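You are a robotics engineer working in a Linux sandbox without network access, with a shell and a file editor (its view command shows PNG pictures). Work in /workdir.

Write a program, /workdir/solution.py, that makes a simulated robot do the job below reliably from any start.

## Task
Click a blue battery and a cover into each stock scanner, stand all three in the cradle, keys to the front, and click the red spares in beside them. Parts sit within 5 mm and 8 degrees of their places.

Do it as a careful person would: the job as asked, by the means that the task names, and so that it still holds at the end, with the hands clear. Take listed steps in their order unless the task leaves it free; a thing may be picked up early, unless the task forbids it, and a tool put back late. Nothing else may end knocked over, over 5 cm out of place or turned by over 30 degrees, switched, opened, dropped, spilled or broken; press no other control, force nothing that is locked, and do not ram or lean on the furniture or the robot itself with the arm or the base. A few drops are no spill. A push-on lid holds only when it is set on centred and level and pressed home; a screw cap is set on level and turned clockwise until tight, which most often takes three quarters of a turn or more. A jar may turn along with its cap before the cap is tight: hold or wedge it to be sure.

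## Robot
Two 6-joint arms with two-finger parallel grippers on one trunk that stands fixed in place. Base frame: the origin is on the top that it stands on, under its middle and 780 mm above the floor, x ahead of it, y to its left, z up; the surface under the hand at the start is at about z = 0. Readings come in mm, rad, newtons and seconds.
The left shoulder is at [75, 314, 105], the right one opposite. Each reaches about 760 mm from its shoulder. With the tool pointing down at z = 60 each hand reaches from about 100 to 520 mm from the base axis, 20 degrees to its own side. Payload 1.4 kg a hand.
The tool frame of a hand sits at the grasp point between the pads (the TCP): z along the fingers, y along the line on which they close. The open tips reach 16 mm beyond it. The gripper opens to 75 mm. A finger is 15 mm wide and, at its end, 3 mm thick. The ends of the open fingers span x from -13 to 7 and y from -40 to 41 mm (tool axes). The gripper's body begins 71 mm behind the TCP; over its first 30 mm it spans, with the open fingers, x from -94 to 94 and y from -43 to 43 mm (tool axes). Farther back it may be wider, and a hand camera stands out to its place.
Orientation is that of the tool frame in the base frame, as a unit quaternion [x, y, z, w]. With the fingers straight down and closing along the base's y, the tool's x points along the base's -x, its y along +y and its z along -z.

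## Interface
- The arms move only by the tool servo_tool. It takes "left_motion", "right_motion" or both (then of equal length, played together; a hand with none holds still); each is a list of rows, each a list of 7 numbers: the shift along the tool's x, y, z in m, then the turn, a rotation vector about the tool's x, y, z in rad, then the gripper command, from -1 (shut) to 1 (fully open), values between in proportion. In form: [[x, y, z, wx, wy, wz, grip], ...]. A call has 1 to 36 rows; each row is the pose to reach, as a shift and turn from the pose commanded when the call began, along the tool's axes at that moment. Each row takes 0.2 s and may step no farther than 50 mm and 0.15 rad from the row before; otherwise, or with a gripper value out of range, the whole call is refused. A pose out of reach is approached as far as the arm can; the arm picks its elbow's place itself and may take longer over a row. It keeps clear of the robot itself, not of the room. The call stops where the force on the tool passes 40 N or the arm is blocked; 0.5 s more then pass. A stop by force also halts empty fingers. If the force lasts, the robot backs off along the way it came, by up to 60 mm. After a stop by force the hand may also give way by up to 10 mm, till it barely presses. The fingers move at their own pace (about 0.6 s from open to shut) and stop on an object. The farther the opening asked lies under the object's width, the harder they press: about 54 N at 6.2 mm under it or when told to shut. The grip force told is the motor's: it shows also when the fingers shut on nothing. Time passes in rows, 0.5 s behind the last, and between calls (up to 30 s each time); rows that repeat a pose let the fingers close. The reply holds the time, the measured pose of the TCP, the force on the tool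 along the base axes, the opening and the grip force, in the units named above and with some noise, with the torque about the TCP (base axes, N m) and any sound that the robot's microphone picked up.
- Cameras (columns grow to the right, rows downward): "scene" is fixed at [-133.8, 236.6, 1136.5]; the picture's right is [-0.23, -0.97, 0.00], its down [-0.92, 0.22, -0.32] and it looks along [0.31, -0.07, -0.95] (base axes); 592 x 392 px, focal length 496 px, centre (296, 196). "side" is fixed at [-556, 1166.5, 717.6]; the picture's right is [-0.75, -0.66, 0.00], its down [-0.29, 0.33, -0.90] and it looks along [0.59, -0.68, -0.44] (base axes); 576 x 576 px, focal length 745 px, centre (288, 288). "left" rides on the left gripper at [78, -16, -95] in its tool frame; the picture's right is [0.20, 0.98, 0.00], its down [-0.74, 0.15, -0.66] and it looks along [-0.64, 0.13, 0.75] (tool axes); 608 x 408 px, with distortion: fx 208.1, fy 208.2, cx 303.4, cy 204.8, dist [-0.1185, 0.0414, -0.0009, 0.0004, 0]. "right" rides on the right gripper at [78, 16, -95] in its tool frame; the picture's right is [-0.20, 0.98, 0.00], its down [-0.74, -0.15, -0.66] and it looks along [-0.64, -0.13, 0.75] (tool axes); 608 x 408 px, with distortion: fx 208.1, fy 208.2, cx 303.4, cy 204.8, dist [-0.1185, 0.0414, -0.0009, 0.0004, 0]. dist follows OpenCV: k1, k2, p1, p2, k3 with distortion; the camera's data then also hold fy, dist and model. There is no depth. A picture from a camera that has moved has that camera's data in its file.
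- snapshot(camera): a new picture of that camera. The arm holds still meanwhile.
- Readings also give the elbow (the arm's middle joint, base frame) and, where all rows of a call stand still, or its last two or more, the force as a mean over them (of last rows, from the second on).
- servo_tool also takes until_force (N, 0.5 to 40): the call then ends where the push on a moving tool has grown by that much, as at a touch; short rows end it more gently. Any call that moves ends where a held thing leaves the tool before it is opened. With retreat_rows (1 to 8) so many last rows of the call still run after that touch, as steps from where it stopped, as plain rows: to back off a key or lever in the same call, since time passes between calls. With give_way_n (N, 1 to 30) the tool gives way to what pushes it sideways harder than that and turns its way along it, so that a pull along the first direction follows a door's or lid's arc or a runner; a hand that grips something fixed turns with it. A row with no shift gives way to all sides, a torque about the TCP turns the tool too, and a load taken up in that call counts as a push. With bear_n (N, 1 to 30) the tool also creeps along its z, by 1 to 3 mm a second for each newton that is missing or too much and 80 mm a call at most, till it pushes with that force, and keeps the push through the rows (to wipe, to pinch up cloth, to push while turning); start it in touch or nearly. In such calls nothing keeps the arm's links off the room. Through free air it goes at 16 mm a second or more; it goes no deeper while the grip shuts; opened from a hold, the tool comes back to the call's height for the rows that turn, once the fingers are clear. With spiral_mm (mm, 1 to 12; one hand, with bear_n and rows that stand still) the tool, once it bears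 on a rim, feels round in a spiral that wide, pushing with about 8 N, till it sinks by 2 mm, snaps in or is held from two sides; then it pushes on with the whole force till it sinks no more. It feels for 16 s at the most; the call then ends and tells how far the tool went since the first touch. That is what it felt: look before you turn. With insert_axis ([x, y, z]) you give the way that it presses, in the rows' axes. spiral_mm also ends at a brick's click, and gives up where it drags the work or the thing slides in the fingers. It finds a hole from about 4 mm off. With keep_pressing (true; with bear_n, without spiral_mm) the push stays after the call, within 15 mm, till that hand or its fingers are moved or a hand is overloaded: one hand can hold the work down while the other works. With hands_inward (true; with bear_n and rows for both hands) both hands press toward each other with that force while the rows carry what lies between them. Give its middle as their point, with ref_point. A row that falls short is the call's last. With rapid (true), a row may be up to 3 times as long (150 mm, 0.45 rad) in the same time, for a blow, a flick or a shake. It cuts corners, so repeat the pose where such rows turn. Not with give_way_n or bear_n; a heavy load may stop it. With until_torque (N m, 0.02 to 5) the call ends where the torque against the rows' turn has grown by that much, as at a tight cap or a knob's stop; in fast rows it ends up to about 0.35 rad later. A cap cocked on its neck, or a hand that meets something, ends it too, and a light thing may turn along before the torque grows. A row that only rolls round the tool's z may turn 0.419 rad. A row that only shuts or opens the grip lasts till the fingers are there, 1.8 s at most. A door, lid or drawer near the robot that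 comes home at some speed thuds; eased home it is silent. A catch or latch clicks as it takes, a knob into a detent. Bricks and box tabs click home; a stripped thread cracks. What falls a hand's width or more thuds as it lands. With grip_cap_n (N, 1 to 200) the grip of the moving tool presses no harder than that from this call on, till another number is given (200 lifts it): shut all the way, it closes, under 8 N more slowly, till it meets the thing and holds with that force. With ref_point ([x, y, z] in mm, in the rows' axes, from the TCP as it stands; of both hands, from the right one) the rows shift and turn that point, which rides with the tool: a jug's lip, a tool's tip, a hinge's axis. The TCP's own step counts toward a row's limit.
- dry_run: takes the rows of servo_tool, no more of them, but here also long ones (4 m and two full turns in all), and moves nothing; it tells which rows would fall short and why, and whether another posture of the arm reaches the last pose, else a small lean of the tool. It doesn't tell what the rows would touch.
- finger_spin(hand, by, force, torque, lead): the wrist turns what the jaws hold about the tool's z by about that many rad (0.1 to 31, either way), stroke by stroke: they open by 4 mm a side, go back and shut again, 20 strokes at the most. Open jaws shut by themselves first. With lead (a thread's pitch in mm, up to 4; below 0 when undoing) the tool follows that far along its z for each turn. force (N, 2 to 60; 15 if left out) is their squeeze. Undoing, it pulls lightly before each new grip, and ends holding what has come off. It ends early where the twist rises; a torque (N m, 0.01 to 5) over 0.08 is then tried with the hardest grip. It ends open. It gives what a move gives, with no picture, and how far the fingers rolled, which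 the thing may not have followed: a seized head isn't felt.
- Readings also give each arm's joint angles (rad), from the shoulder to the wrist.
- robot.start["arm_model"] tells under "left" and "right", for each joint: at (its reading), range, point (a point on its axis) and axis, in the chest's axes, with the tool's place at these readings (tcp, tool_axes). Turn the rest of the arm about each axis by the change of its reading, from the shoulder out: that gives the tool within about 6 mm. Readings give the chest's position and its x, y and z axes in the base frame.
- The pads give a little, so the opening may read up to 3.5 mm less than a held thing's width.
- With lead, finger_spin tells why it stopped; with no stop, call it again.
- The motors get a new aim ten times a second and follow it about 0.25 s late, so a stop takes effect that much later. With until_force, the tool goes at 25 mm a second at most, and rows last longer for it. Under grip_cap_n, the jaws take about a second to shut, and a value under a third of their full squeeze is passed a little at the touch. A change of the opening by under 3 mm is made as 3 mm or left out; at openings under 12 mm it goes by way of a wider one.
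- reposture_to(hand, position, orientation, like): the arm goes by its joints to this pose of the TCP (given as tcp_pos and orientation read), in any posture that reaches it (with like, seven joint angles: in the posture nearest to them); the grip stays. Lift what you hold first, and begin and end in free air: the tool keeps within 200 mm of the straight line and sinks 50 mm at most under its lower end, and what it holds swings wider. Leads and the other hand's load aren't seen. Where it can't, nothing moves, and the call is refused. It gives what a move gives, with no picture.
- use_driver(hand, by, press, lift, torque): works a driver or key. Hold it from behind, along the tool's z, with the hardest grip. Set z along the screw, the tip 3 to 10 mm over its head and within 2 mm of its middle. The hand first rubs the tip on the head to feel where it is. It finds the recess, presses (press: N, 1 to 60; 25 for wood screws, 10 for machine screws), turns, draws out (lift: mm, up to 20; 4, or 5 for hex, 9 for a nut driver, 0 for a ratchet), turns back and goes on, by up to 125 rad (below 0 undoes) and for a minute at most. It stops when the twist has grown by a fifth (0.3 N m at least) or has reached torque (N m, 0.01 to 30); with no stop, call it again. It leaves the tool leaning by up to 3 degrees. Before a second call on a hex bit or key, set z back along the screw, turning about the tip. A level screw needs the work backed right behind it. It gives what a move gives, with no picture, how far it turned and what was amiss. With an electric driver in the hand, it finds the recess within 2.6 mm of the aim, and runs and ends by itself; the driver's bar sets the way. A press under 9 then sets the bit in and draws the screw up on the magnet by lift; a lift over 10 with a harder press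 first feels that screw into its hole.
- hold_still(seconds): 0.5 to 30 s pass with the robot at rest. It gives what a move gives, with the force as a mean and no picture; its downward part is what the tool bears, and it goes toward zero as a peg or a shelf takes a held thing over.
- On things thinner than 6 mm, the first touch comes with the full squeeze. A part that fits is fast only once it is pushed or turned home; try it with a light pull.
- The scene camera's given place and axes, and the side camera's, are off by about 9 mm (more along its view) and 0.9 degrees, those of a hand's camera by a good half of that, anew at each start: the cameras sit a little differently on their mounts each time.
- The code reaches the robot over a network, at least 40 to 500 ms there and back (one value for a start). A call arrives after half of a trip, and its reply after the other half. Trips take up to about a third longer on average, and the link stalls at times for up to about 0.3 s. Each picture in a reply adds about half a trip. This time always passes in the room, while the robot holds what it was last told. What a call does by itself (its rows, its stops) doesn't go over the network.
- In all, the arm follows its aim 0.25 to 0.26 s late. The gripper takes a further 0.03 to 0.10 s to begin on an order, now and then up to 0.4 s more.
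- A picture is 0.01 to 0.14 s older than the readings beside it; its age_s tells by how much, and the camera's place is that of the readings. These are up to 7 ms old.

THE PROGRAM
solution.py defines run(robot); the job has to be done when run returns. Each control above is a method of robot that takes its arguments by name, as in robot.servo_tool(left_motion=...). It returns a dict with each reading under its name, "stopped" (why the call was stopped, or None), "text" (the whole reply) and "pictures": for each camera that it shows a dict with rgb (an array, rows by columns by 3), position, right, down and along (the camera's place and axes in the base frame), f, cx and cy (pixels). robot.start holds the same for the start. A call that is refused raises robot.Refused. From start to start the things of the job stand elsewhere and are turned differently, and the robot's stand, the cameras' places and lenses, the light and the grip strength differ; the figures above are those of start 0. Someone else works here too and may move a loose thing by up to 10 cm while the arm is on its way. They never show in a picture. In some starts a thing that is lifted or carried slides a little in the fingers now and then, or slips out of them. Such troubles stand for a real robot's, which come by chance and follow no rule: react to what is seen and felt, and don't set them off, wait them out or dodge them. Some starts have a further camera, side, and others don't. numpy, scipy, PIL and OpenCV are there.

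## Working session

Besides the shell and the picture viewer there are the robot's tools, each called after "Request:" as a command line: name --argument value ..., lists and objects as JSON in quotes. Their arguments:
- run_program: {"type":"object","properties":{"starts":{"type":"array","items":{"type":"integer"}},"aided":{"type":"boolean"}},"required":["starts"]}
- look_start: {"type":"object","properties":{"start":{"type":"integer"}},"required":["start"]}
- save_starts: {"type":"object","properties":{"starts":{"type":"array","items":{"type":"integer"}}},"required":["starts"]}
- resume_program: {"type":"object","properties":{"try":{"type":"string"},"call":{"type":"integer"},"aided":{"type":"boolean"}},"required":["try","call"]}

Start 0 reads:
time_s: 0.0
left_tcp_pos: [228.2, 503.0, 134.7]
left_orientation: [-0.002, 1.0, 0.005, -0.001]
left_ft_force: [0.2, 0.3, 0.7]
left_torque: [-0.03, 0.02, 0.01]
left_width: 75.0
left_grip_force: 0.1
left_joint angles: [-0.759, 0.077, 0.0, 1.709, 1.351, 1.58, -0.756]
left_elbow: [89.0, 327.9, 368.1]
right_tcp_pos: [397.7, -297.8, 130.6]
right_orientation: [0.001, 1.0, 0.001, -0.001]
right_ft_force: [0.8, -1.0, -0.2]
right_torque: [0.0, 0.0, 0.0]
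right_width: 75.0
right_grip_force: 0.1
right_joint angles: [0.005, 0.435, 0.0, 1.271, 1.436, 1.569, 0.005]
right_elbow: [191.1, -299.2, 345.0]
chest position: [0.0, 0.0, 105.1]
chest axes: [[1.0, 0.0, 0.0], [0.0, 1.0, 0.0], [0.0, 0.0, 1.0]]
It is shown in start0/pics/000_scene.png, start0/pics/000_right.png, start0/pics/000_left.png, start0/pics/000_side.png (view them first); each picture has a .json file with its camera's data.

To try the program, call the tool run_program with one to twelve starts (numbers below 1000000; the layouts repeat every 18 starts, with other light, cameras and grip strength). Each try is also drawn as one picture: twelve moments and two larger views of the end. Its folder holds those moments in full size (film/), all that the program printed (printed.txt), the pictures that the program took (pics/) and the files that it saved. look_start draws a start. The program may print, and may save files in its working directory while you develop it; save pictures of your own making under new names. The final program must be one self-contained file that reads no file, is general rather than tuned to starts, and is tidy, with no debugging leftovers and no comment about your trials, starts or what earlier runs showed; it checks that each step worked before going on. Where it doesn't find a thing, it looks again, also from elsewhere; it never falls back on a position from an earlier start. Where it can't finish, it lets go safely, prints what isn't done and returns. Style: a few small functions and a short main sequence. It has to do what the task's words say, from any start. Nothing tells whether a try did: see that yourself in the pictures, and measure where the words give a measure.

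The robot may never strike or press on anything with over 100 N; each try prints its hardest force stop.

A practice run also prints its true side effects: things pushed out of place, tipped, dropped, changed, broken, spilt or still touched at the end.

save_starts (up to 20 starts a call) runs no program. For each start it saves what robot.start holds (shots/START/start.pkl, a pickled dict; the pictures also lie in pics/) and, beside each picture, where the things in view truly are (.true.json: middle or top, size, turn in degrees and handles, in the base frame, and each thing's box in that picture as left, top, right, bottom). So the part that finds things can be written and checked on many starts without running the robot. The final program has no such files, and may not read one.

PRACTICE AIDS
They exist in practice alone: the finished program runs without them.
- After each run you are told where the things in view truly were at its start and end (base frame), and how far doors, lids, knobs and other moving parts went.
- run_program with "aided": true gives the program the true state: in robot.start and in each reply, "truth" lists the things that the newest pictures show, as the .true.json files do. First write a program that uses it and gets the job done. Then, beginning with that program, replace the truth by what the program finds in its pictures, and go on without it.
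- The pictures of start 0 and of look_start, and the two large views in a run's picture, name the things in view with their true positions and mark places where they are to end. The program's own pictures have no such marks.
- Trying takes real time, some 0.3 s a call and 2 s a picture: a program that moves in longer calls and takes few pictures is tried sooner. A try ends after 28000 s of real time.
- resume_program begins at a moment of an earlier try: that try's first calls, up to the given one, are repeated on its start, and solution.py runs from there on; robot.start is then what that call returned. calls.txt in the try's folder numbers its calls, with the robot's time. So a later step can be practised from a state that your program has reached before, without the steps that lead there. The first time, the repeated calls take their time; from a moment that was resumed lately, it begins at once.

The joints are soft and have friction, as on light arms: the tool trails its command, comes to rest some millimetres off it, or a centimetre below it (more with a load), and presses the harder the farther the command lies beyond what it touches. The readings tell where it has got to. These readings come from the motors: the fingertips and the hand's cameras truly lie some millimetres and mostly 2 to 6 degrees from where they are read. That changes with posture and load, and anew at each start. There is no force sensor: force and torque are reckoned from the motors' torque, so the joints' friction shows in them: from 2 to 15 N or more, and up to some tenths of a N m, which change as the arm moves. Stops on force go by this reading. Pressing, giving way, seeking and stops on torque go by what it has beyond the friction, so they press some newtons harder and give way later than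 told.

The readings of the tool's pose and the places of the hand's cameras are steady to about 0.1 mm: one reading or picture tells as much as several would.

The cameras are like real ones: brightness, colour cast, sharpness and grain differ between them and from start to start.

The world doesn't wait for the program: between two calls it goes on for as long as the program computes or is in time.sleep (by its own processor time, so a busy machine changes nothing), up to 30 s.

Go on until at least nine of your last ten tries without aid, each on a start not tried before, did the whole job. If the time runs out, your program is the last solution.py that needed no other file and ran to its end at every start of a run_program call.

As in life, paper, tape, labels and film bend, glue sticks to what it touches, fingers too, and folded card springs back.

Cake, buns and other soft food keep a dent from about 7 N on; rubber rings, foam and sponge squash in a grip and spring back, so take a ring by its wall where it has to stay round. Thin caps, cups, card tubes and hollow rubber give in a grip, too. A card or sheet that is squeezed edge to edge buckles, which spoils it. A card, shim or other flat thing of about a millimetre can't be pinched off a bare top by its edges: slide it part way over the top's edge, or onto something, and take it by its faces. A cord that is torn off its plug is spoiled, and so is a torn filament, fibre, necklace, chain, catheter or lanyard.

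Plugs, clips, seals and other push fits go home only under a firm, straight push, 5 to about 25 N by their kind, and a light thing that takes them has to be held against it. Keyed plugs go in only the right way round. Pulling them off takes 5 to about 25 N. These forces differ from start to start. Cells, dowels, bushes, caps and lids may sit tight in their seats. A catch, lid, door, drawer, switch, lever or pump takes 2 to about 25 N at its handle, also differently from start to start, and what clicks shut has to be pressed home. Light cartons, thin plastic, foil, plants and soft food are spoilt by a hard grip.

```bash
cd /workdir; ls -laR . | head -50; cat start0/pics/*.json; nproc; python3 -c "import cv2, scipy, numpy; print(cv2.__version__, scipy.__version__, numpy.__version__)"
```

```text
.:
total 16
drwxr-xr-x  4 agent agent 4096 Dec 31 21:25 .
drwxr-xr-x 22 root  root  4096 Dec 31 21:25 ..
drwxr-xr-x  2 agent agent 4096 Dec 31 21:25 pics
drwxr-xr-x  3 agent agent 4096 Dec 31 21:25 start0

./pics:
total 8
drwxr-xr-x 2 agent agent 4096 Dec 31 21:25 .
drwxr-xr-x 4 agent agent 4096 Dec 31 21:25 ..

./start0:
total 12
drwxr-xr-x 3 agent agent 4096 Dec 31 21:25 .
drwxr-xr-x 4 agent agent 4096 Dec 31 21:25 ..
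drwxr-xr-x 2 agent agent 4096 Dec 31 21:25 pics

./start0/pics:
total 1624
drwxr-xr-x 2 agent agent   4096 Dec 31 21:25 .
drwxr-xr-x 3 agent agent   4096 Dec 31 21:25 ..
-rw-r--r-- 1 agent agent    273 Jan  1  1970 000_left.json
-rw-r--r-- 1 agent agent 328268 Jan  1  1970 000_left.png
-rw-r--r-- 1 agent agent    274 Jan  1  1970 000_right.json
-rw-r--r-- 1 agent agent 368385 Jan  1  1970 000_right.png
-rw-r--r-- 1 agent agent    197 Jan  1  1970 000_scene.json
-rw-r--r-- 1 agent agent 376653 Jan  1  1970 000_scene.png
-rw-r--r-- 1 agent agent    198 Jan  1  1970 000_side.json
-rw-r--r-- 1 agent agent 559567 Jan  1  1970 000_side.png
{"position": [149.4, 485.7, 229.7], "right": [-0.2055, 0.9786, 0.0105], "down": [0.7391, 0.1481, 0.657], "along": [0.6414, 0.1428, -0.7538], "f": 208.1, "cx": 303.4, "cy": 204.8, "fy": 208.2, "dist": [-0.1185, 0.0414, -0.0009, 0.0004, 0], "model": "radial", "age_s": 0.039}{"position": [320.2, -282.9, 227.3], "right": [0.2042, 0.979, 0.0023], "down": [0.7391, -0.1557, 0.6553], "along": [0.6418, -0.132, -0.7553], "f": 208.1, "cx": 303.4, "cy": 204.8, "fy": 208.2, "dist": [-0.1185, 0.0414, -0.0009, 0.0004, 0], "model": "radial", "age_s": 0.039}{"position": [-133.8, 236.6, 1136.5], "right": [-0.2273, -0.9738, 0.0], "down": [-0.9237, 0.2156, -0.3168], "along": [0.3085, -0.072, -0.9485], "f": 496.5, "cx": 296.0, "cy": 196.0, "age_s": 0.091}{"position": [-556.0, 1166.5, 717.6], "right": [-0.7522, -0.6589, 0.0], "down": [-0.2876, 0.3283, -0.8997], "along": [0.5928, -0.6768, -0.4365], "f": 744.9, "cx": 288.0, "cy": 288.0, "age_s": 0.086}2
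4.12.0 1.16.1 2.3.5
```

View /workdir/start0/pics/000_scene.png

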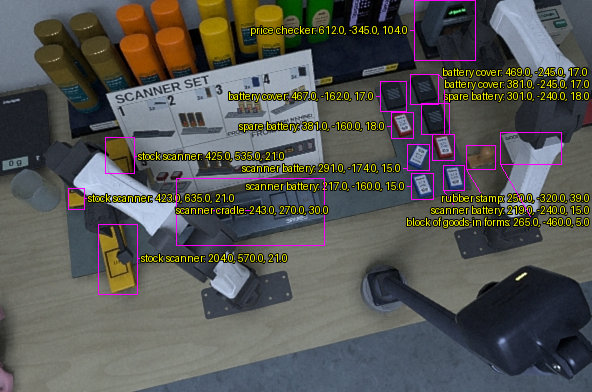

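View /workdir/start0/pics/000_right.png

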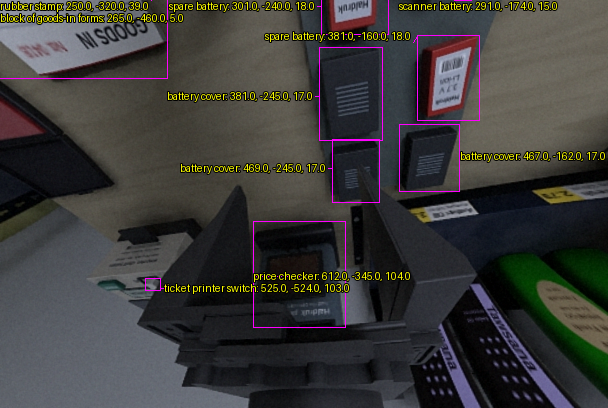

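View /workdir/start0/pics/000_left.png

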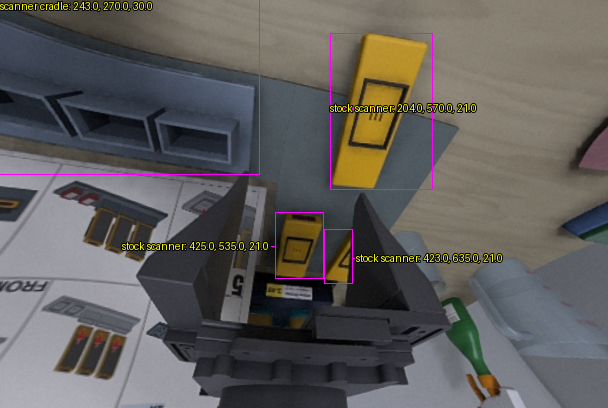

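View /workdir/start0/pics/000_side.png

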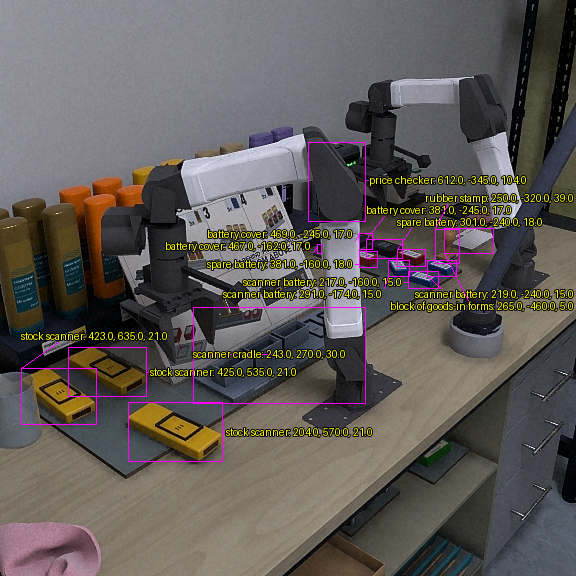

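Request:
save_starts --starts '[0,1,2,3,4,5,6,7,8,9,10,11,12,13,14,15,16,17]'

```text
shots/0: start.pkl, pics/000_scene.true.json, pics/000_right.true.json, pics/000_left.true.json, pics/000_side.true.json
shots/1: start.pkl, pics/000_scene.true.json, pics/000_right.true.json, pics/000_left.true.json, pics/000_side.true.json
shots/2: start.pkl, pics/000_scene.true.json, pics/000_right.true.json, pics/000_left.true.json, pics/000_side.true.json
shots/3: start.pkl, pics/000_scene.true.json, pics/000_right.true.json, pics/000_left.true.json, pics/000_side.true.json
shots/4: start.pkl, pics/000_scene.true.json, pics/000_right.true.json, pics/000_left.true.json, pics/000_side.true.json
shots/5: start.pkl, pics/000_scene.true.json, pics/000_right.true.json, pics/000_left.true.json, pics/000_side.true.json
shots/6: start.pkl, pics/000_scene.true.json, pics/000_right.true.json, pics/000_left.true.json, pics/000_side.true.json
shots/7: start.pkl, pics/000_scene.true.json, pics/000_right.true.json, pics/000_left.true.json, pics/000_side.true.json
shots/8: start.pkl, pics/000_scene.true.json, pics/000_right.true.json, pics/000_left.true.json, pics/000_side.true.json
shots/9: start.pkl, pics/000_scene.true.json, pics/000_right.true.json, pics/000_left.true.json, pics/000_side.true.json
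shots/10: start.pkl, pics/000_scene.true.json, pics/000_right.true.json, pics/000_left.true.json, pics/000_side.true.json
shots/11: start.pkl, pics/000_scene.true.json, pics/000_right.true.json, pics/000_left.true.json, pics/000_side.true.json
shots/12: start.pkl, pics/000_scene.true.json, pics/000_right.true.json, pics/000_left.true.json, pics/000_side.true.json
shots/13: start.pkl, pics/000_scene.true.json, pics/000_right.true.json, pics/000_left.true.json, pics/000_side.true.json
shots/14: start.pkl, pics/000_scene.true.json, pics/000_right.true.json, pics/000_left.true.json, pics/000_side.true.json
shots/15: start.pkl, pics/000_scene.true.json, pics/000_right.true.json, pics/000_left.true.json, pics/000_side.true.json
shots/16: start.pkl, pics/000_scene.true.json, pics/000_right.true.json, pics/000_left.true.json, pics/000_side.true.json
shots/17: start.pkl, pics/000_scene.true.json, pics/000_right.true.json, pics/000_left.true.json, pics/000_side.true.json
```

Request:
look_start --start 1

```text
time_s: 0.0
left_tcp_pos: [307.0, 297.9, 131.0]
left_orientation: [0.0, 1.0, -0.001, 0.0]
left_ft_force: [0.1, 0.4, -0.2]
left_torque: [-0.02, -0.02, 0.03]
left_width: 75.1
left_grip_force: 0.1
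left_joint angles: [0.005, 0.072, 0.0, 1.728, 1.342, 1.569, 0.007]
left_elbow: [99.1, 299.9, 367.9]
right_tcp_pos: [399.0, -298.0, 130.7]
right_orientation: [0.001, 1.0, 0.001, 0.002]
right_ft_force: [-0.3, 0.0, -0.8]
right_torque: [0.02, -0.03, -0.02]
right_width: 75.1
right_grip_force: 0.1
right_joint angles: [0.003, 0.435, 0.0, 1.271, 1.433, 1.569, 0.005]
right_elbow: [191.0, -298.9, 343.9]
chest position: [-0.1, -0.1, 105.1]
chest axes: [[1.0, 0.0, 0.0], [0.0, 1.0, 0.0], [0.0, 0.0, 1.0]]
pictures: runs/002_start1/pics/000_scene.png, runs/002_start1/pics/000_right.png, runs/002_start1/pics/000_left.png, runs/002_start1/pics/000_side.png
```

```bash
cd /workdir; ls shots/0 shots/0/pics; python3 -c "
import json
d=json.load(open('shots/0/pics/000_scene.true.json'))
print(json.dumps(d,indent=0)[:100])
for t in (d if isinstance(d,list) else d.get('things',d)): print(t)
import pickle
s=pickle.load(open('shots/0/start.pkl','rb'))
for k,v in s.items():
    if k!='pictures': print(k,v)
print({k:list(v.keys()) for k,v in s['pictures'].items()})
"
python3 - <<'E'
from PIL import Image
ims=[Image.open(f'/workdir/shots/{i}/pics/000_scene.png') for i in range(18)]
for k in range(2):
    W=Image.new('RGB',(592*3,392*3))
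    for j in range(9):
        W.paste(ims[k*9+j],((j%3)*592,(j//3)*392))
    W.save(f'/workdir/pics/scenes{k}.png')
E
```

```text
shots/0:
pics
start.pkl

shots/0/pics:
000_left.json
000_left.png
000_left.true.json
000_right.json
000_right.png
000_right.true.json
000_scene.json
000_scene.png
000_scene.true.json
000_side.json
000_side.png
000_side.true.json
{
"time_s": 0.0,
"things": [
{
"name": "stock scanner",
"centre": [
425.0,
535.0,
21.0
],
"size": [

{'name': 'stock scanner', 'centre': [425.0, 535.0, 21.0], 'size': [54.0, 150.0, 25.0], 'yaw': -88.0, 'tilt': 0, 'foot_top_z': [8.0, 33.0], 'box': [105, 137, 134, 173]}
{'name': 'stock scanner', 'centre': [423.0, 635.0, 21.0], 'size': [54.0, 150.0, 25.0], 'yaw': -93.0, 'tilt': 0, 'foot_top_z': [8.0, 33.0], 'box': [68, 188, 84, 209]}
{'name': 'stock scanner', 'centre': [204.0, 570.0, 21.0], 'size': [54.0, 150.0, 25.0], 'yaw': -84.0, 'tilt': 0, 'foot_top_z': [8.0, 33.0], 'box': [98, 224, 137, 294]}
{'name': 'scanner battery', 'centre': [217.0, -160.0, 15.0], 'size': [34.0, 56.0, 14.0], 'yaw': -87.0, 'tilt': 0, 'foot_top_z': [8.0, 22.0], 'box': [411, 173, 433, 199]}
{'name': 'scanner battery', 'centre': [219.0, -240.0, 15.0], 'size': [34.0, 56.0, 14.0], 'yaw': -94.0, 'tilt': 0, 'foot_top_z': [8.0, 22.0], 'box': [443, 165, 464, 190]}
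{'name': 'scanner battery', 'centre': [291.0, -174.0, 15.0], 'size': [34.0, 56.0, 14.0], 'yaw': 49.0, 'tilt': 0, 'foot_top_z': [8.0, 22.0], 'box': [407, 144, 429, 170]}
{'name': 'spare battery', 'centre': [301.0, -240.0, 18.0], 'size': [34.0, 56.0, 19.0], 'yaw': -92.0, 'tilt': 0, 'foot_top_z': [8.0, 27.0], 'box': [432, 134, 454, 160]}
{'name': 'spare battery', 'centre': [381.0, -160.0, 18.0], 'size': [34.0, 56.0, 19.0], 'yaw': -85.0, 'tilt': 0, 'foot_top_z': [8.0, 27.0], 'box': [391, 112, 413, 138]}
{'name': 'battery cover', 'centre': [381.0, -245.0, 17.0], 'size': [48.0, 70.0, 18.0], 'yaw': -90.0, 'tilt': 0, 'foot_top_z': [8.0, 26.0], 'box': [421, 103, 449, 134]}
{'name': 'battery cover', 'centre': [467.0, -162.0, 17.0], 'size': [48.0, 70.0, 18.0], 'yaw': -90.0, 'tilt': 0, 'foot_top_z': [8.0, 26.0], 'box': [380, 81, 406, 111]}
{'name': 'battery cover', 'centre': [469.0, -245.0, 17.0], 'size': [48.0, 70.0, 18.0], 'yaw': -90.0, 'tilt': 0, 'foot_top_z': [8.0, 26.0], 'box': [410, 74, 438, 104]}
{'name': 'rubber stamp', 'centre': [250.0, -320.0, 39.0], 'size': [62.0, 32.0, 78.0], 'yaw': -90.0, 'tilt': 0, 'foot_top_z': [0.0, 78.0], 'handles': [[250.0, -320.0, 61.0]], 'box': [466, 145, 495, 169]}
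{'name': 'price checker', 'centre': [612.0, -345.0, 104.0], 'size': [128.0, 116.0, 208.0], 'yaw': -90.0, 'tilt': 0, 'foot_top_z': [0.0, 208.0], 'box': [414, 0, 475, 60]}
{'name': 'block of goods-in forms', 'centre': [265.0, -460.0, 5.0], 'size': [127.0, 77.0, 9.0], 'yaw': -90.0, 'tilt': 0, 'foot_top_z': [0.0, 9.0], 'box': [500, 132, 561, 164]}
{'name': 'scanner cradle', 'centre': [243.0, 270.0, 30.0], 'size': [364.0, 100.0, 44.0], 'yaw': -90.0, 'tilt': 0, 'foot_top_z': [8.0, 52.0], 'box': [176, 178, 324, 245]}
{'name': 'ticket printer switch', 'centre': [525.0, -524.0, 103.0], 'handles': [[525.0, -524.0, 105.0]], 'moves': 'slides', 'axis': [0.0, -1.0, 0.0], 'now': 0.0, 'shut_open': [0.0, 14.0]}
stopped None
text time_s: 0.0
left_tcp_pos: [228.2, 503.0, 134.7]
left_orientation: [-0.002, 1.0, 0.005, -0.001]
left_ft_force: [0.2, 0.3, 0.7]
left_torque: [-0.03, 0.02, 0.01]
left_width: 75.0
left_grip_force: 0.1
left_joint angles: [-0.759, 0.077, 0.0, 1.709, 1.351, 1.58, -0.756]
left_elbow: [89.0, 327.9, 368.1]
right_tcp_pos: [397.7, -297.8, 130.6]
right_orientation: [0.001, 1.0, 0.001, -0.001]
right_ft_force: [0.8, -1.0, -0.2]
right_torque: [0.0, 0.0, 0.0]
right_width: 75.0
right_grip_force: 0.1
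right_joint angles: [0.005, 0.435, 0.0, 1.271, 1.436, 1.569, 0.005]
right_elbow: [191.1, -299.2, 345.0]
chest position: [0.0, 0.0, 105.1]
chest axes: [[1.0, 0.0, 0.0], [0.0, 1.0, 0.0], [0.0, 0.0, 1.0]]
time_s 0.0
left_tcp_pos [228.2, 503.0, 134.7]
left_orientation [-0.002, 1.0, 0.005, -0.001]
left_ft_force [0.2, 0.3, 0.7]
left_torque [-0.03, 0.02, 0.01]
left_width 75.0
left_grip_force 0.1
left_joint angles [-0.759, 0.077, 0.0, 1.709, 1.351, 1.58, -0.756]
left_elbow [89.0, 327.9, 368.1]
right_tcp_pos [397.7, -297.8, 130.6]
right_orientation [0.001, 1.0, 0.001, -0.001]
right_ft_force [0.8, -1.0, -0.2]
right_torque [0.0, 0.0, 0.0]
right_width 75.0
right_grip_force 0.1
right_joint angles [0.005, 0.435, 0.0, 1.271, 1.436, 1.569, 0.005]
right_elbow [191.1, -299.2, 345.0]
chest position [0.0, 0.0, 105.1]
chest axes [[1.0, 0.0, 0.0], [0.0, 1.0, 0.0], [0.0, 0.0, 1.0]]
arm_model {'left': {'at': [-0.75835, 0.07627, 0.0, 1.70833, 1.35071, 1.57917, -0.75555], 'range': [[-2.58309, 3.01942], [-1.53589, 2.05949], [0.0, 0.0], [0.03491, 3.05433], [-1.53589, 1.53589], [0.03491, 3.10669], [-2.05949, 2.05949]], 'point': [[60.0, 300.0, -40.9], [74.5, 313.7, 0.0], [74.5, 313.7, 0.0], [89.2, 327.6, 263.3], [272.2, 501.0, 269.9], [301.2, 528.5, 196.2], [272.5, 501.7, 160.6]], 'axis': [[0.0, 0.0, -1.0], [-0.6877, 0.726, 0.0], [0.0, 0.0, 0.0], [-0.6877, 0.726, 0.0], [-0.6877, 0.726, 0.0], [0.7259, 0.6877, 0.0062], [0.0013, -0.0104, 0.9999]], 'slides': [False, False, False, False, False, False, False], 'tcp': [228.3, 502.9, 29.7], 'tool_axes': [[-1.0, -0.0029, 0.0013], [-0.0028, 0.9999, 0.0104], [-0.0013, 0.0104, -0.9999]]}, 'right': {'at': [0.00436, 0.43459, 0.0, 1.27112, 1.43676, 1.56818, 0.00559], 'range': [[-2.58309, 3.01942], [-1.53589, 2.05949], [0.0, 0.0], [0.03491, 3.05433], [-1.53589, 1.53589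], [0.03491, 3.10669], [-2.05949, 2.05949]], 'point': [[60.0, -300.0, -40.9], [80.0, -299.9, 0.0], [80.0, -299.9, 0.0], [191.1, -299.4, 239.5], [442.0, -298.3, 266.0], [481.4, -298.2, 192.0], [441.9, -298.2, 156.7]], 'axis': [[0.0, 0.0, 1.0], [-0.0044, 1.0, 0.0], [0.0, 0.0, 0.0], [-0.0044, 1.0, 0.0], [-0.0044, 1.0, 0.0], [-1.0, -0.0044, 0.0009], [-0.0009, 0.0026, -1.0]], 'slides': [False, False, False, False, False, False, False], 'tcp': [397.8, -297.8, 25.7], 'tool_axes': [[-1.0, 0.0012, 0.0009], [0.0012, 1.0, 0.0026], [-0.0009, 0.0026, -1.0]]}}
{'scene': ['position', 'right', 'down', 'along', 'f', 'cx', 'cy', 'age_s', 'rgb'], 'right': ['position', 'right', 'down', 'along', 'f', 'cx', 'cy', 'fy', 'dist', 'model', 'age_s', 'rgb'], 'left': ['position', 'right', 'down', 'along', 'f', 'cx', 'cy', 'fy', 'dist', 'model', 'age_s', 'rgb'], 'side': ['position', 'right', 'down', 'along', 'f', 'cx', 'cy', 'age_s', 'rgb']}
```

View /workdir/pics/scenes0.png

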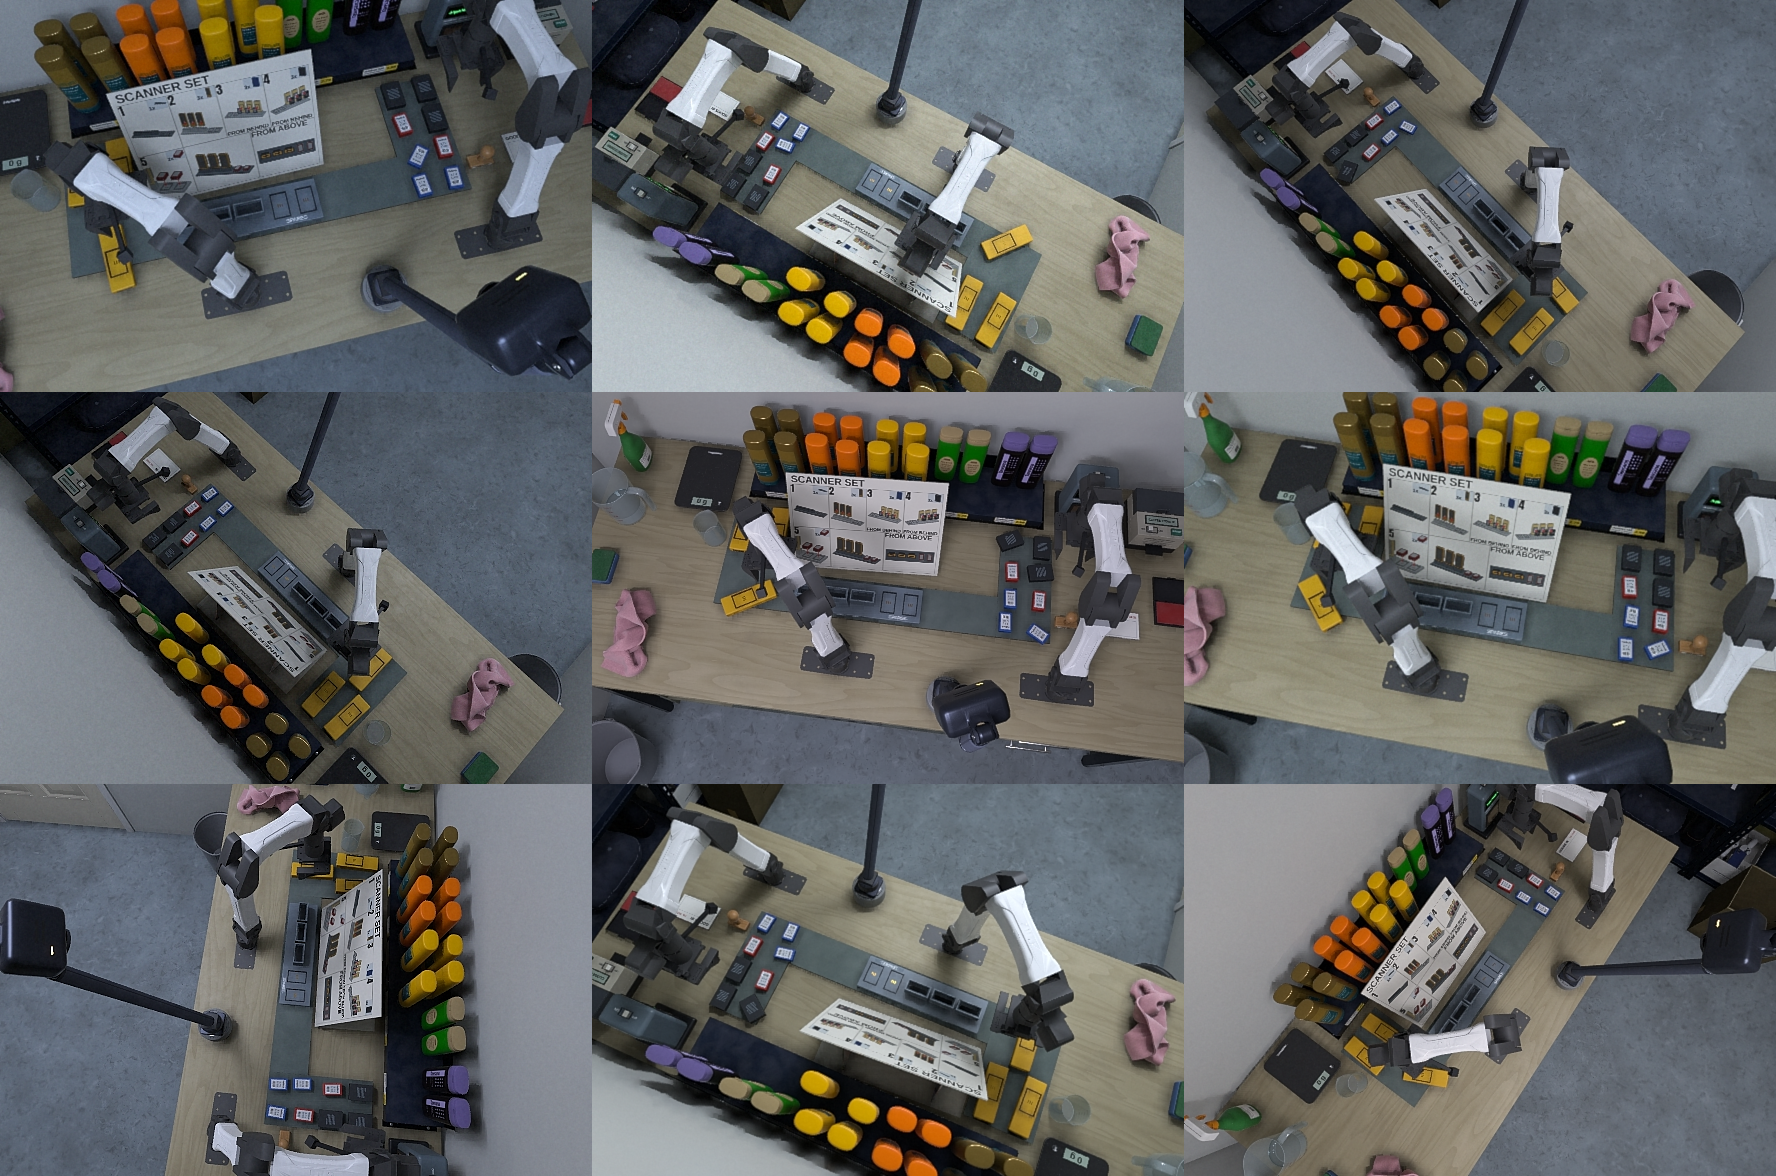

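View /workdir/pics/scenes1.png

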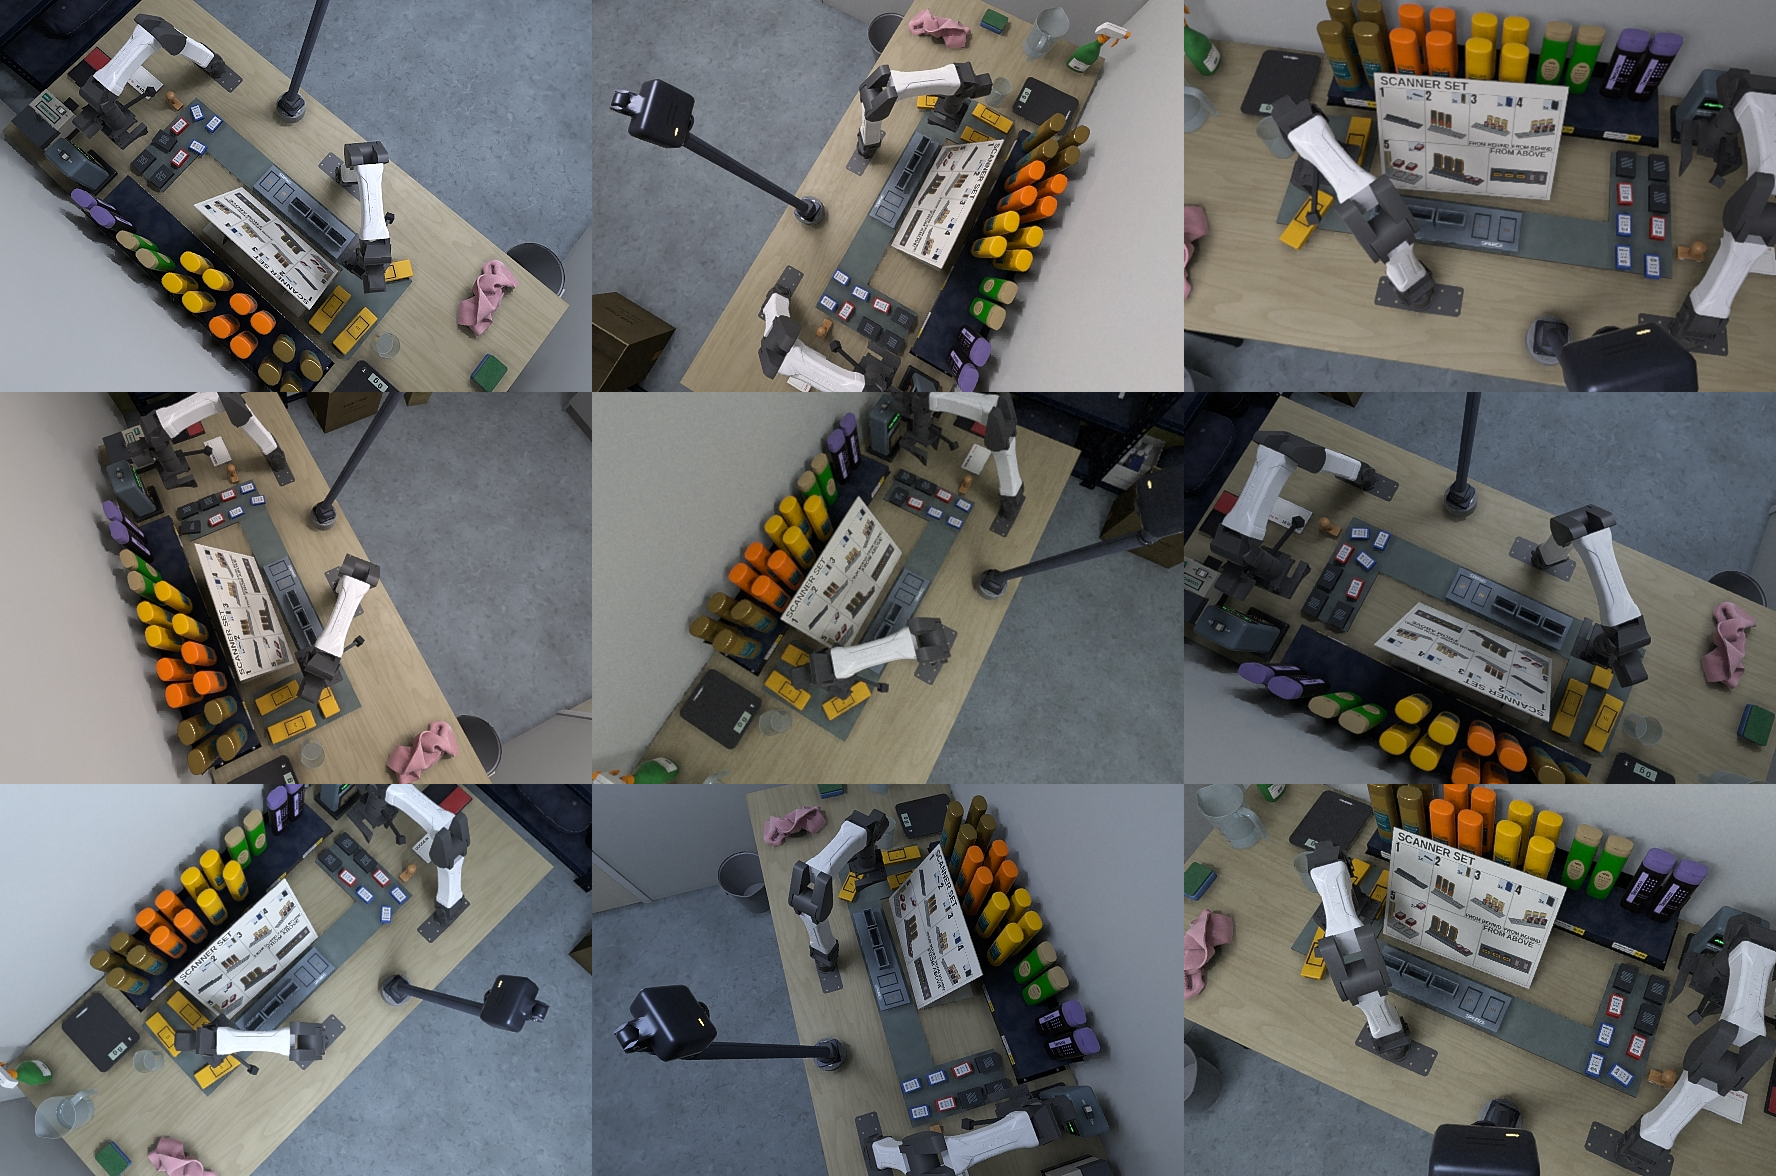

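```bash
cd /workdir; python3 - <<'E'
import json,glob,pickle
names=set()
for i in range(18):
    seen={}
    for f in glob.glob(f'shots/{i}/pics/*.true.json'):
        for t in json.load(open(f))['things']:
            seen[(t['name'],tuple(t['centre']))]=t
    s=pickle.load(open(f'shots/{i}/start.pkl','rb'))
    print(i,list(s['pictures']),s['left_tcp_pos'],s['right_tcp_pos'],s['arm_model']['left']['point'][0],s['arm_model']['right']['point'][0], s['chest position'])
    for n in ['stock scanner','scanner battery','spare battery','battery cover','scanner cradle']:
        print('   ',n,[(int(t['centre'][0]),int(t['centre'][1]),int(t['centre'][2]),int(t['yaw'])) for k,t in sorted(seen.items()) if k[0]==n])
    for k,t in seen.items():
        if k[0] not in names and k[0] not in ['stock scanner','scanner battery','spare battery','battery cover','scanner cradle']:
            names.add(k[0]); print('      ',t)
E
```

```text
0 ['scene', 'right', 'left', 'side'] [228.2, 503.0, 134.7] [397.7, -297.8, 130.6] [60.0, 300.0, -40.9] [60.0, -300.0, -40.9] [0.0, 0.0, 105.1]
    stock scanner [(204, 570, 21, -84), (423, 635, 21, -93), (425, 535, 21, -88)]
    scanner battery [(217, -160, 15, -87), (219, -240, 15, -94), (291, -174, 15, 49)]
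    spare battery [(301, -240, 18, -92), (381, -160, 18, -85)]
    battery cover [(381, -245, 17, -90), (467, -162, 17, -90), (469, -245, 17, -90)]
    scanner cradle [(243, 270, 30, -90)]
       {'name': 'rubber stamp', 'centre': [250.0, -320.0, 39.0], 'size': [62.0, 32.0, 78.0], 'yaw': -90.0, 'tilt': 0, 'foot_top_z': [0.0, 78.0], 'handles': [[250.0, -320.0, 61.0]]}
       {'name': 'price checker', 'centre': [612.0, -345.0, 104.0], 'size': [128.0, 116.0, 208.0], 'yaw': -90.0, 'tilt': 0, 'foot_top_z': [0.0, 208.0]}
       {'name': 'block of goods-in forms', 'centre': [265.0, -460.0, 5.0], 'size': [127.0, 77.0, 9.0], 'yaw': -90.0, 'tilt': 0, 'foot_top_z': [0.0, 9.0]}
       {'name': 'ticket printer switch', 'centre': [525.0, -524.0, 103.0], 'handles': [[525.0, -524.0, 105.0]], 'moves': 'slides', 'axis': [0.0, -1.0, 0.0], 'now': 0.0, 'shut_open': [0.0, 14.0]}
1 ['scene', 'right', 'left', 'side'] [307.0, 297.9, 131.0] [399.0, -298.0, 130.7] [60.0, 300.0, -40.9] [60.0, -300.0, -40.9] [-0.1, -0.1, 105.1]
    stock scanner [(207, 516, 21, 53), (423, 585, 21, -93), (425, 485, 21, -88)]
    scanner battery [(217, -210, 15, -87), (219, -290, 15, -94), (281, -229, 15, 8)]
    spare battery [(301, -290, 18, -92), (381, -210, 18, -85)]
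    battery cover [(381, -295, 17, -90), (467, -212, 17, -90), (469, -295, 17, -90)]
    scanner cradle [(243, 220, 30, -90)]
       {'name': 'leaflet', 'centre': [430.0, 224.0, 133.0], 'size': [420.0, 193.0, 265.0], 'yaw': -89.0, 'tilt': 0, 'foot_top_z': [0.0, 265.0], 'box': [-989, 54, 447, 1075]}
       {'name': 'kit board', 'centre': [345.0, 150.0, 4.0], 'size': [956.0, 320.0, 8.0], 'yaw': -90.0, 'tilt': 0, 'foot_top_z': [0.0, 8.0], 'box': [-991, -670, 1089, 299]}
2 ['scene', 'right', 'left', 'side'] [227.5, 504.2, 131.4] [398.8, -298.1, 130.6] [60.0, 300.0, -40.9] [60.0, -300.0, -40.9] [0.2, 0.1, 105.0]
    stock scanner [(252, 602, 21, -4), (400, 636, 21, -89), (425, 535, 21, -88)]
    scanner battery [(219, -240, 15, -94), (229, -144, 15, 19), (299, -160, 15, -88)]
    spare battery [(301, -240, 18, -92), (381, -160, 18, -85)]
    battery cover [(381, -245, 17, -90), (469, -245, 17, -90), (486, -162, 17, 119)]
    scanner cradle [(243, 270, 30, -90)]
3 ['scene', 'right', 'left', 'side'] [229.4, 503.9, 130.9] [399.1, -298.0, 130.7] [60.0, 300.0, -40.9] [60.0, -300.0, -40.9] [-0.1, -0.0, 104.9]
    stock scanner [(263, 585, 21, -89), (423, 635, 21, -93), (425, 535, 21, -88)]
    scanner battery [(217, -160, 15, -87), (219, -240, 15, -94), (299, -160, 15, -88)]
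    spare battery [(301, -240, 18, -92), (381, -160, 18, -85)]
    battery cover [(381, -245, 17, -90), (467, -162, 17, -90), (469, -245, 17, -90)]
    scanner cradle [(243, 270, 30, -90)]
4 ['scene', 'right', 'left', 'side'] [229.0, 504.4, 130.8] [397.5, -298.2, 130.7] [60.0, 300.0, -40.9] [60.0, -300.0, -40.9] [0.0, 0.0, 105.0]
    stock scanner [(208, 576, 21, -149), (423, 635, 21, -93), (425, 535, 21, -88)]
    scanner battery [(206, -241, 15, -31), (228, -149, 15, 92), (299, -160, 15, -88)]
    spare battery [(301, -240, 18, -92), (381, -160, 18, -85)]
    battery cover [(389, -243, 17, 11), (469, -245, 17, -90), (482, -151, 17, 27)]
    scanner cradle [(243, 270, 30, -90)]
5 ['scene', 'right', 'left', 'side'] [226.0, 504.8, 137.7] [398.7, -298.0, 130.8] [60.0, 300.0, -40.9] [60.0, -300.0, -40.9] [0.1, -0.0, 104.9]
    stock scanner [(203, 600, 21, -48), (423, 635, 21, -93), (425, 535, 21, -88)]
    scanner battery [(217, -160, 15, -87), (229, -236, 15, -150), (303, -170, 15, 87)]
    spare battery [(301, -240, 18, -92), (381, -160, 18, -85)]
    battery cover [(381, -245, 17, -90), (467, -162, 17, -90), (469, -245, 17, -90)]
    scanner cradle [(243, 270, 30, -90)]
6 ['scene', 'right', 'left', 'side'] [227.9, 503.2, 149.4] [399.2, -298.1, 131.0] [60.0, 300.0, -40.9] [60.0, -300.0, -40.9] [-0.1, -0.0, 105.0]
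    stock scanner [(263, 585, 21, -89), (423, 635, 21, -93), (425, 535, 21, -88)]
    scanner battery [(217, -160, 15, -87), (219, -240, 15, -94), (289, -153, 15, 94)]
    spare battery [(301, -240, 18, -92), (381, -160, 18, -85)]
    battery cover [(381, -245, 17, -90), (467, -162, 17, -90), (469, -245, 17, -90)]
    scanner cradle [(243, 270, 30, -90)]
       {'name': 'shampoo bottle', 'centre': [655.0, -181.0, 160.0], 'size': [67.0, 38.0, 211.0], 'yaw': -88.0, 'tilt': 0, 'foot_top_z': [55.0, 266.0]}
7 ['scene', 'right', 'left', 'side'] [228.3, 502.9, 144.7] [397.7, -298.1, 129.6] [60.0, 300.0, -40.9] [60.0, -300.0, -40.9] [-0.0, 0.0, 104.9]
    stock scanner [(263, 585, 21, -89), (423, 635, 21, -93), (425, 535, 21, -88)]
    scanner battery [(217, -160, 15, -87), (219, -240, 15, -94), (286, -145, 15, 10)]
    spare battery [(301, -240, 18, -92), (381, -160, 18, -85)]
    battery cover [(381, -245, 17, -90), (468, -153, 17, -36), (469, -245, 17, -90)]
    scanner cradle [(243, 270, 30, -90)]
       {'name': 'price checker switch', 'centre': [610.0, -338.0, 210.0], 'handles': [[610.0, -338.0, 212.0]], 'moves': 'slides', 'axis': [0.0, -1.0, 0.0], 'now': 0.0, 'shut_open': [0.0, 14.0]}
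8 ['scene', 'right', 'left', 'side'] [228.9, 502.5, 135.8] [397.6, -297.6, 129.7] [60.0, 300.0, -40.9] [60.0, -300.0, -40.9] [0.0, 0.0, 104.9]
    stock scanner [(213, 569, 21, 115), (423, 635, 21, -93), (425, 535, 21, -88)]
    scanner battery [(217, -160, 15, -87), (219, -240, 15, -94), (299, -160, 15, -88)]
    spare battery [(301, -240, 18, -92), (381, -160, 18, -85)]
    battery cover [(381, -245, 17, -90), (467, -162, 17, -90), (469, -245, 17, -90)]
    scanner cradle [(243, 270, 30, -90)]
9 ['scene', 'right', 'left', 'side'] [225.4, 505.5, 136.2] [397.8, -297.6, 131.8] [60.0, 300.0, -40.9] [60.0, -300.0, -40.9] [0.1, -0.0, 105.1]
    stock scanner [(217, 601, 21, 53), (423, 635, 21, -93), (425, 535, 21, -88)]
    scanner battery [(217, -160, 15, -87), (226, -231, 15, 154), (314, -143, 15, 12)]
    spare battery [(301, -240, 18, -92), (381, -160, 18, -85)]
    battery cover [(371, -243, 17, 8), (467, -162, 17, -90), (469, -245, 17, -90)]
    scanner cradle [(243, 270, 30, -90)]
10 ['scene', 'right', 'left', 'side'] [226.3, 505.5, 131.3] [398.4, -298.0, 131.0] [60.0, 300.0, -40.9] [60.0, -300.0, -40.9] [-0.0, 0.2, 105.1]
    stock scanner [(208, 593, 21, -66), (423, 635, 21, -93), (425, 535, 21, -88)]
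    scanner battery [(215, -147, 15, 86), (219, -240, 15, -94), (299, -160, 15, -88)]
    spare battery [(285, -233, 18, 176), (381, -160, 18, -85)]
    battery cover [(381, -245, 17, -90), (467, -162, 17, -90), (469, -245, 17, -90)]
    scanner cradle [(243, 270, 30, -90)]
11 ['scene', 'right', 'left', 'side'] [224.5, 505.3, 148.0] [399.6, -297.9, 130.9] [60.0, 300.0, -40.9] [60.0, -300.0, -40.9] [0.1, -0.2, 104.9]
    stock scanner [(202, 600, 21, 71), (375, 642, 21, -84), (425, 535, 21, -88)]
    scanner battery [(204, -228, 15, 91), (217, -160, 15, -87), (299, -160, 15, -88)]
    spare battery [(301, -240, 18, -92), (381, -160, 18, -85)]
    battery cover [(381, -245, 17, -90), (467, -162, 17, -90), (469, -245, 17, -90)]
    scanner cradle [(243, 270, 30, -90)]
12 ['scene', 'right', 'left', 'side'] [229.8, 503.0, 131.6] [397.7, -297.7, 130.8] [60.0, 300.0, -40.9] [60.0, -300.0, -40.9] [0.1, 0.1, 104.9]
    stock scanner [(285, 583, 21, 0), (423, 635, 21, -93), (425, 535, 21, -88)]
    scanner battery [(202, -173, 15, -104), (219, -240, 15, -94), (299, -160, 15, -88)]
    spare battery [(301, -240, 18, -92), (381, -160, 18, -85)]
    battery cover [(381, -245, 17, -90), (469, -245, 17, -90), (482, -173, 17, -109)]
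    scanner cradle [(243, 270, 30, -90)]
13 ['scene', 'right', 'left', 'side'] [229.9, 502.8, 131.3] [399.2, -297.6, 130.7] [60.0, 300.0, -40.9] [60.0, -300.0, -40.9] [0.1, 0.0, 105.0]
    stock scanner [(242, 568, 21, 150), (423, 635, 21, -93), (425, 535, 21, -88)]
    scanner battery [(217, -160, 15, -87), (219, -240, 15, -94), (299, -160, 15, -88)]
    spare battery [(301, -240, 18, -92), (381, -160, 18, -85)]
    battery cover [(381, -245, 17, -90), (450, -157, 17, -179), (469, -245, 17, -90)]
    scanner cradle [(243, 270, 30, -90)]
14 ['scene', 'right', 'left', 'side'] [227.6, 503.8, 142.6] [397.1, -297.8, 131.4] [60.0, 300.0, -40.9] [60.0, -300.0, -40.9] [0.0, -0.0, 105.0]
    stock scanner [(263, 585, 21, -89), (423, 635, 21, -93), (425, 535, 21, -88)]
    scanner battery [(217, -160, 15, -87), (226, -229, 15, 24), (293, -174, 15, -14)]
    spare battery [(301, -240, 18, -92), (381, -160, 18, -85)]
    battery cover [(381, -245, 17, -90), (467, -162, 17, -90), (469, -245, 17, -90)]
    scanner cradle [(243, 270, 30, -90)]
15 ['scene', 'right', 'left', 'side'] [227.4, 503.5, 137.8] [398.4, -298.2, 130.7] [60.0, 300.0, -40.9] [60.0, -300.0, -40.9] [-0.2, 0.0, 105.1]
    stock scanner [(225, 590, 21, -10), (423, 635, 21, -93), (425, 535, 21, -88)]
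    scanner battery [(202, -162, 15, 42), (219, -240, 15, -94), (299, -160, 15, -88)]
    spare battery [(301, -240, 18, -92), (381, -160, 18, -85)]
    battery cover [(381, -245, 17, -90), (467, -162, 17, -90), (469, -245, 17, -90)]
    scanner cradle [(243, 270, 30, -90)]
16 ['scene', 'right', 'left', 'side'] [228.6, 502.8, 138.9] [397.6, -298.2, 131.8] [60.0, 300.0, -40.9] [60.0, -300.0, -40.9] [-0.0, -0.0, 104.9]
    stock scanner [(226, 572, 21, -37), (423, 635, 21, -93), (425, 535, 21, -88)]
    scanner battery [(217, -160, 15, -87), (219, -240, 15, -94), (299, -160, 15, -88)]
    spare battery [(301, -240, 18, -92), (381, -160, 18, -85)]
    battery cover [(381, -245, 17, -90), (467, -162, 17, -90), (469, -245, 17, -90)]
    scanner cradle [(243, 270, 30, -90)]
17 ['scene', 'right', 'left', 'side'] [225.7, 505.9, 130.1] [399.7, -298.2, 130.2] [60.0, 300.0, -40.9] [60.0, -300.0, -40.9] [0.0, 0.1, 105.3]
    stock scanner [(204, 595, 21, -78), (423, 635, 21, -93), (425, 535, 21, -88)]
    scanner battery [(217, -160, 15, -87), (218, -226, 15, 166), (299, -160, 15, -88)]
    spare battery [(301, -240, 18, -92), (381, -160, 18, -85)]
    battery cover [(381, -245, 17, -90), (467, -162, 17, -90), (469, -245, 17, -90)]
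    scanner cradle [(243, 270, 30, -90)]
```

```bash
cd /workdir; python3 - <<'E'
from PIL import Image
for cam in ['left','right','side']:
    ims=[Image.open(f'/workdir/shots/{i}/pics/000_{cam}.png') for i in [0,1,2,4,5,8]]
    w,h=ims[0].size
    W=Image.new('RGB',(w*3,h*2))
    for j in range(6):
        W.paste(ims[j].resize((w,h)),((j%3)*w,(j//3)*h))
    W.save(f'/workdir/pics/{cam}s.png')
im=Image.open('/workdir/shots/5/pics/000_scene.png').crop((180,55,400,260)).resize((1320,1230),Image.LANCZOS); im.save('pics/leaf.png')
E
```

```text
(no output)
```

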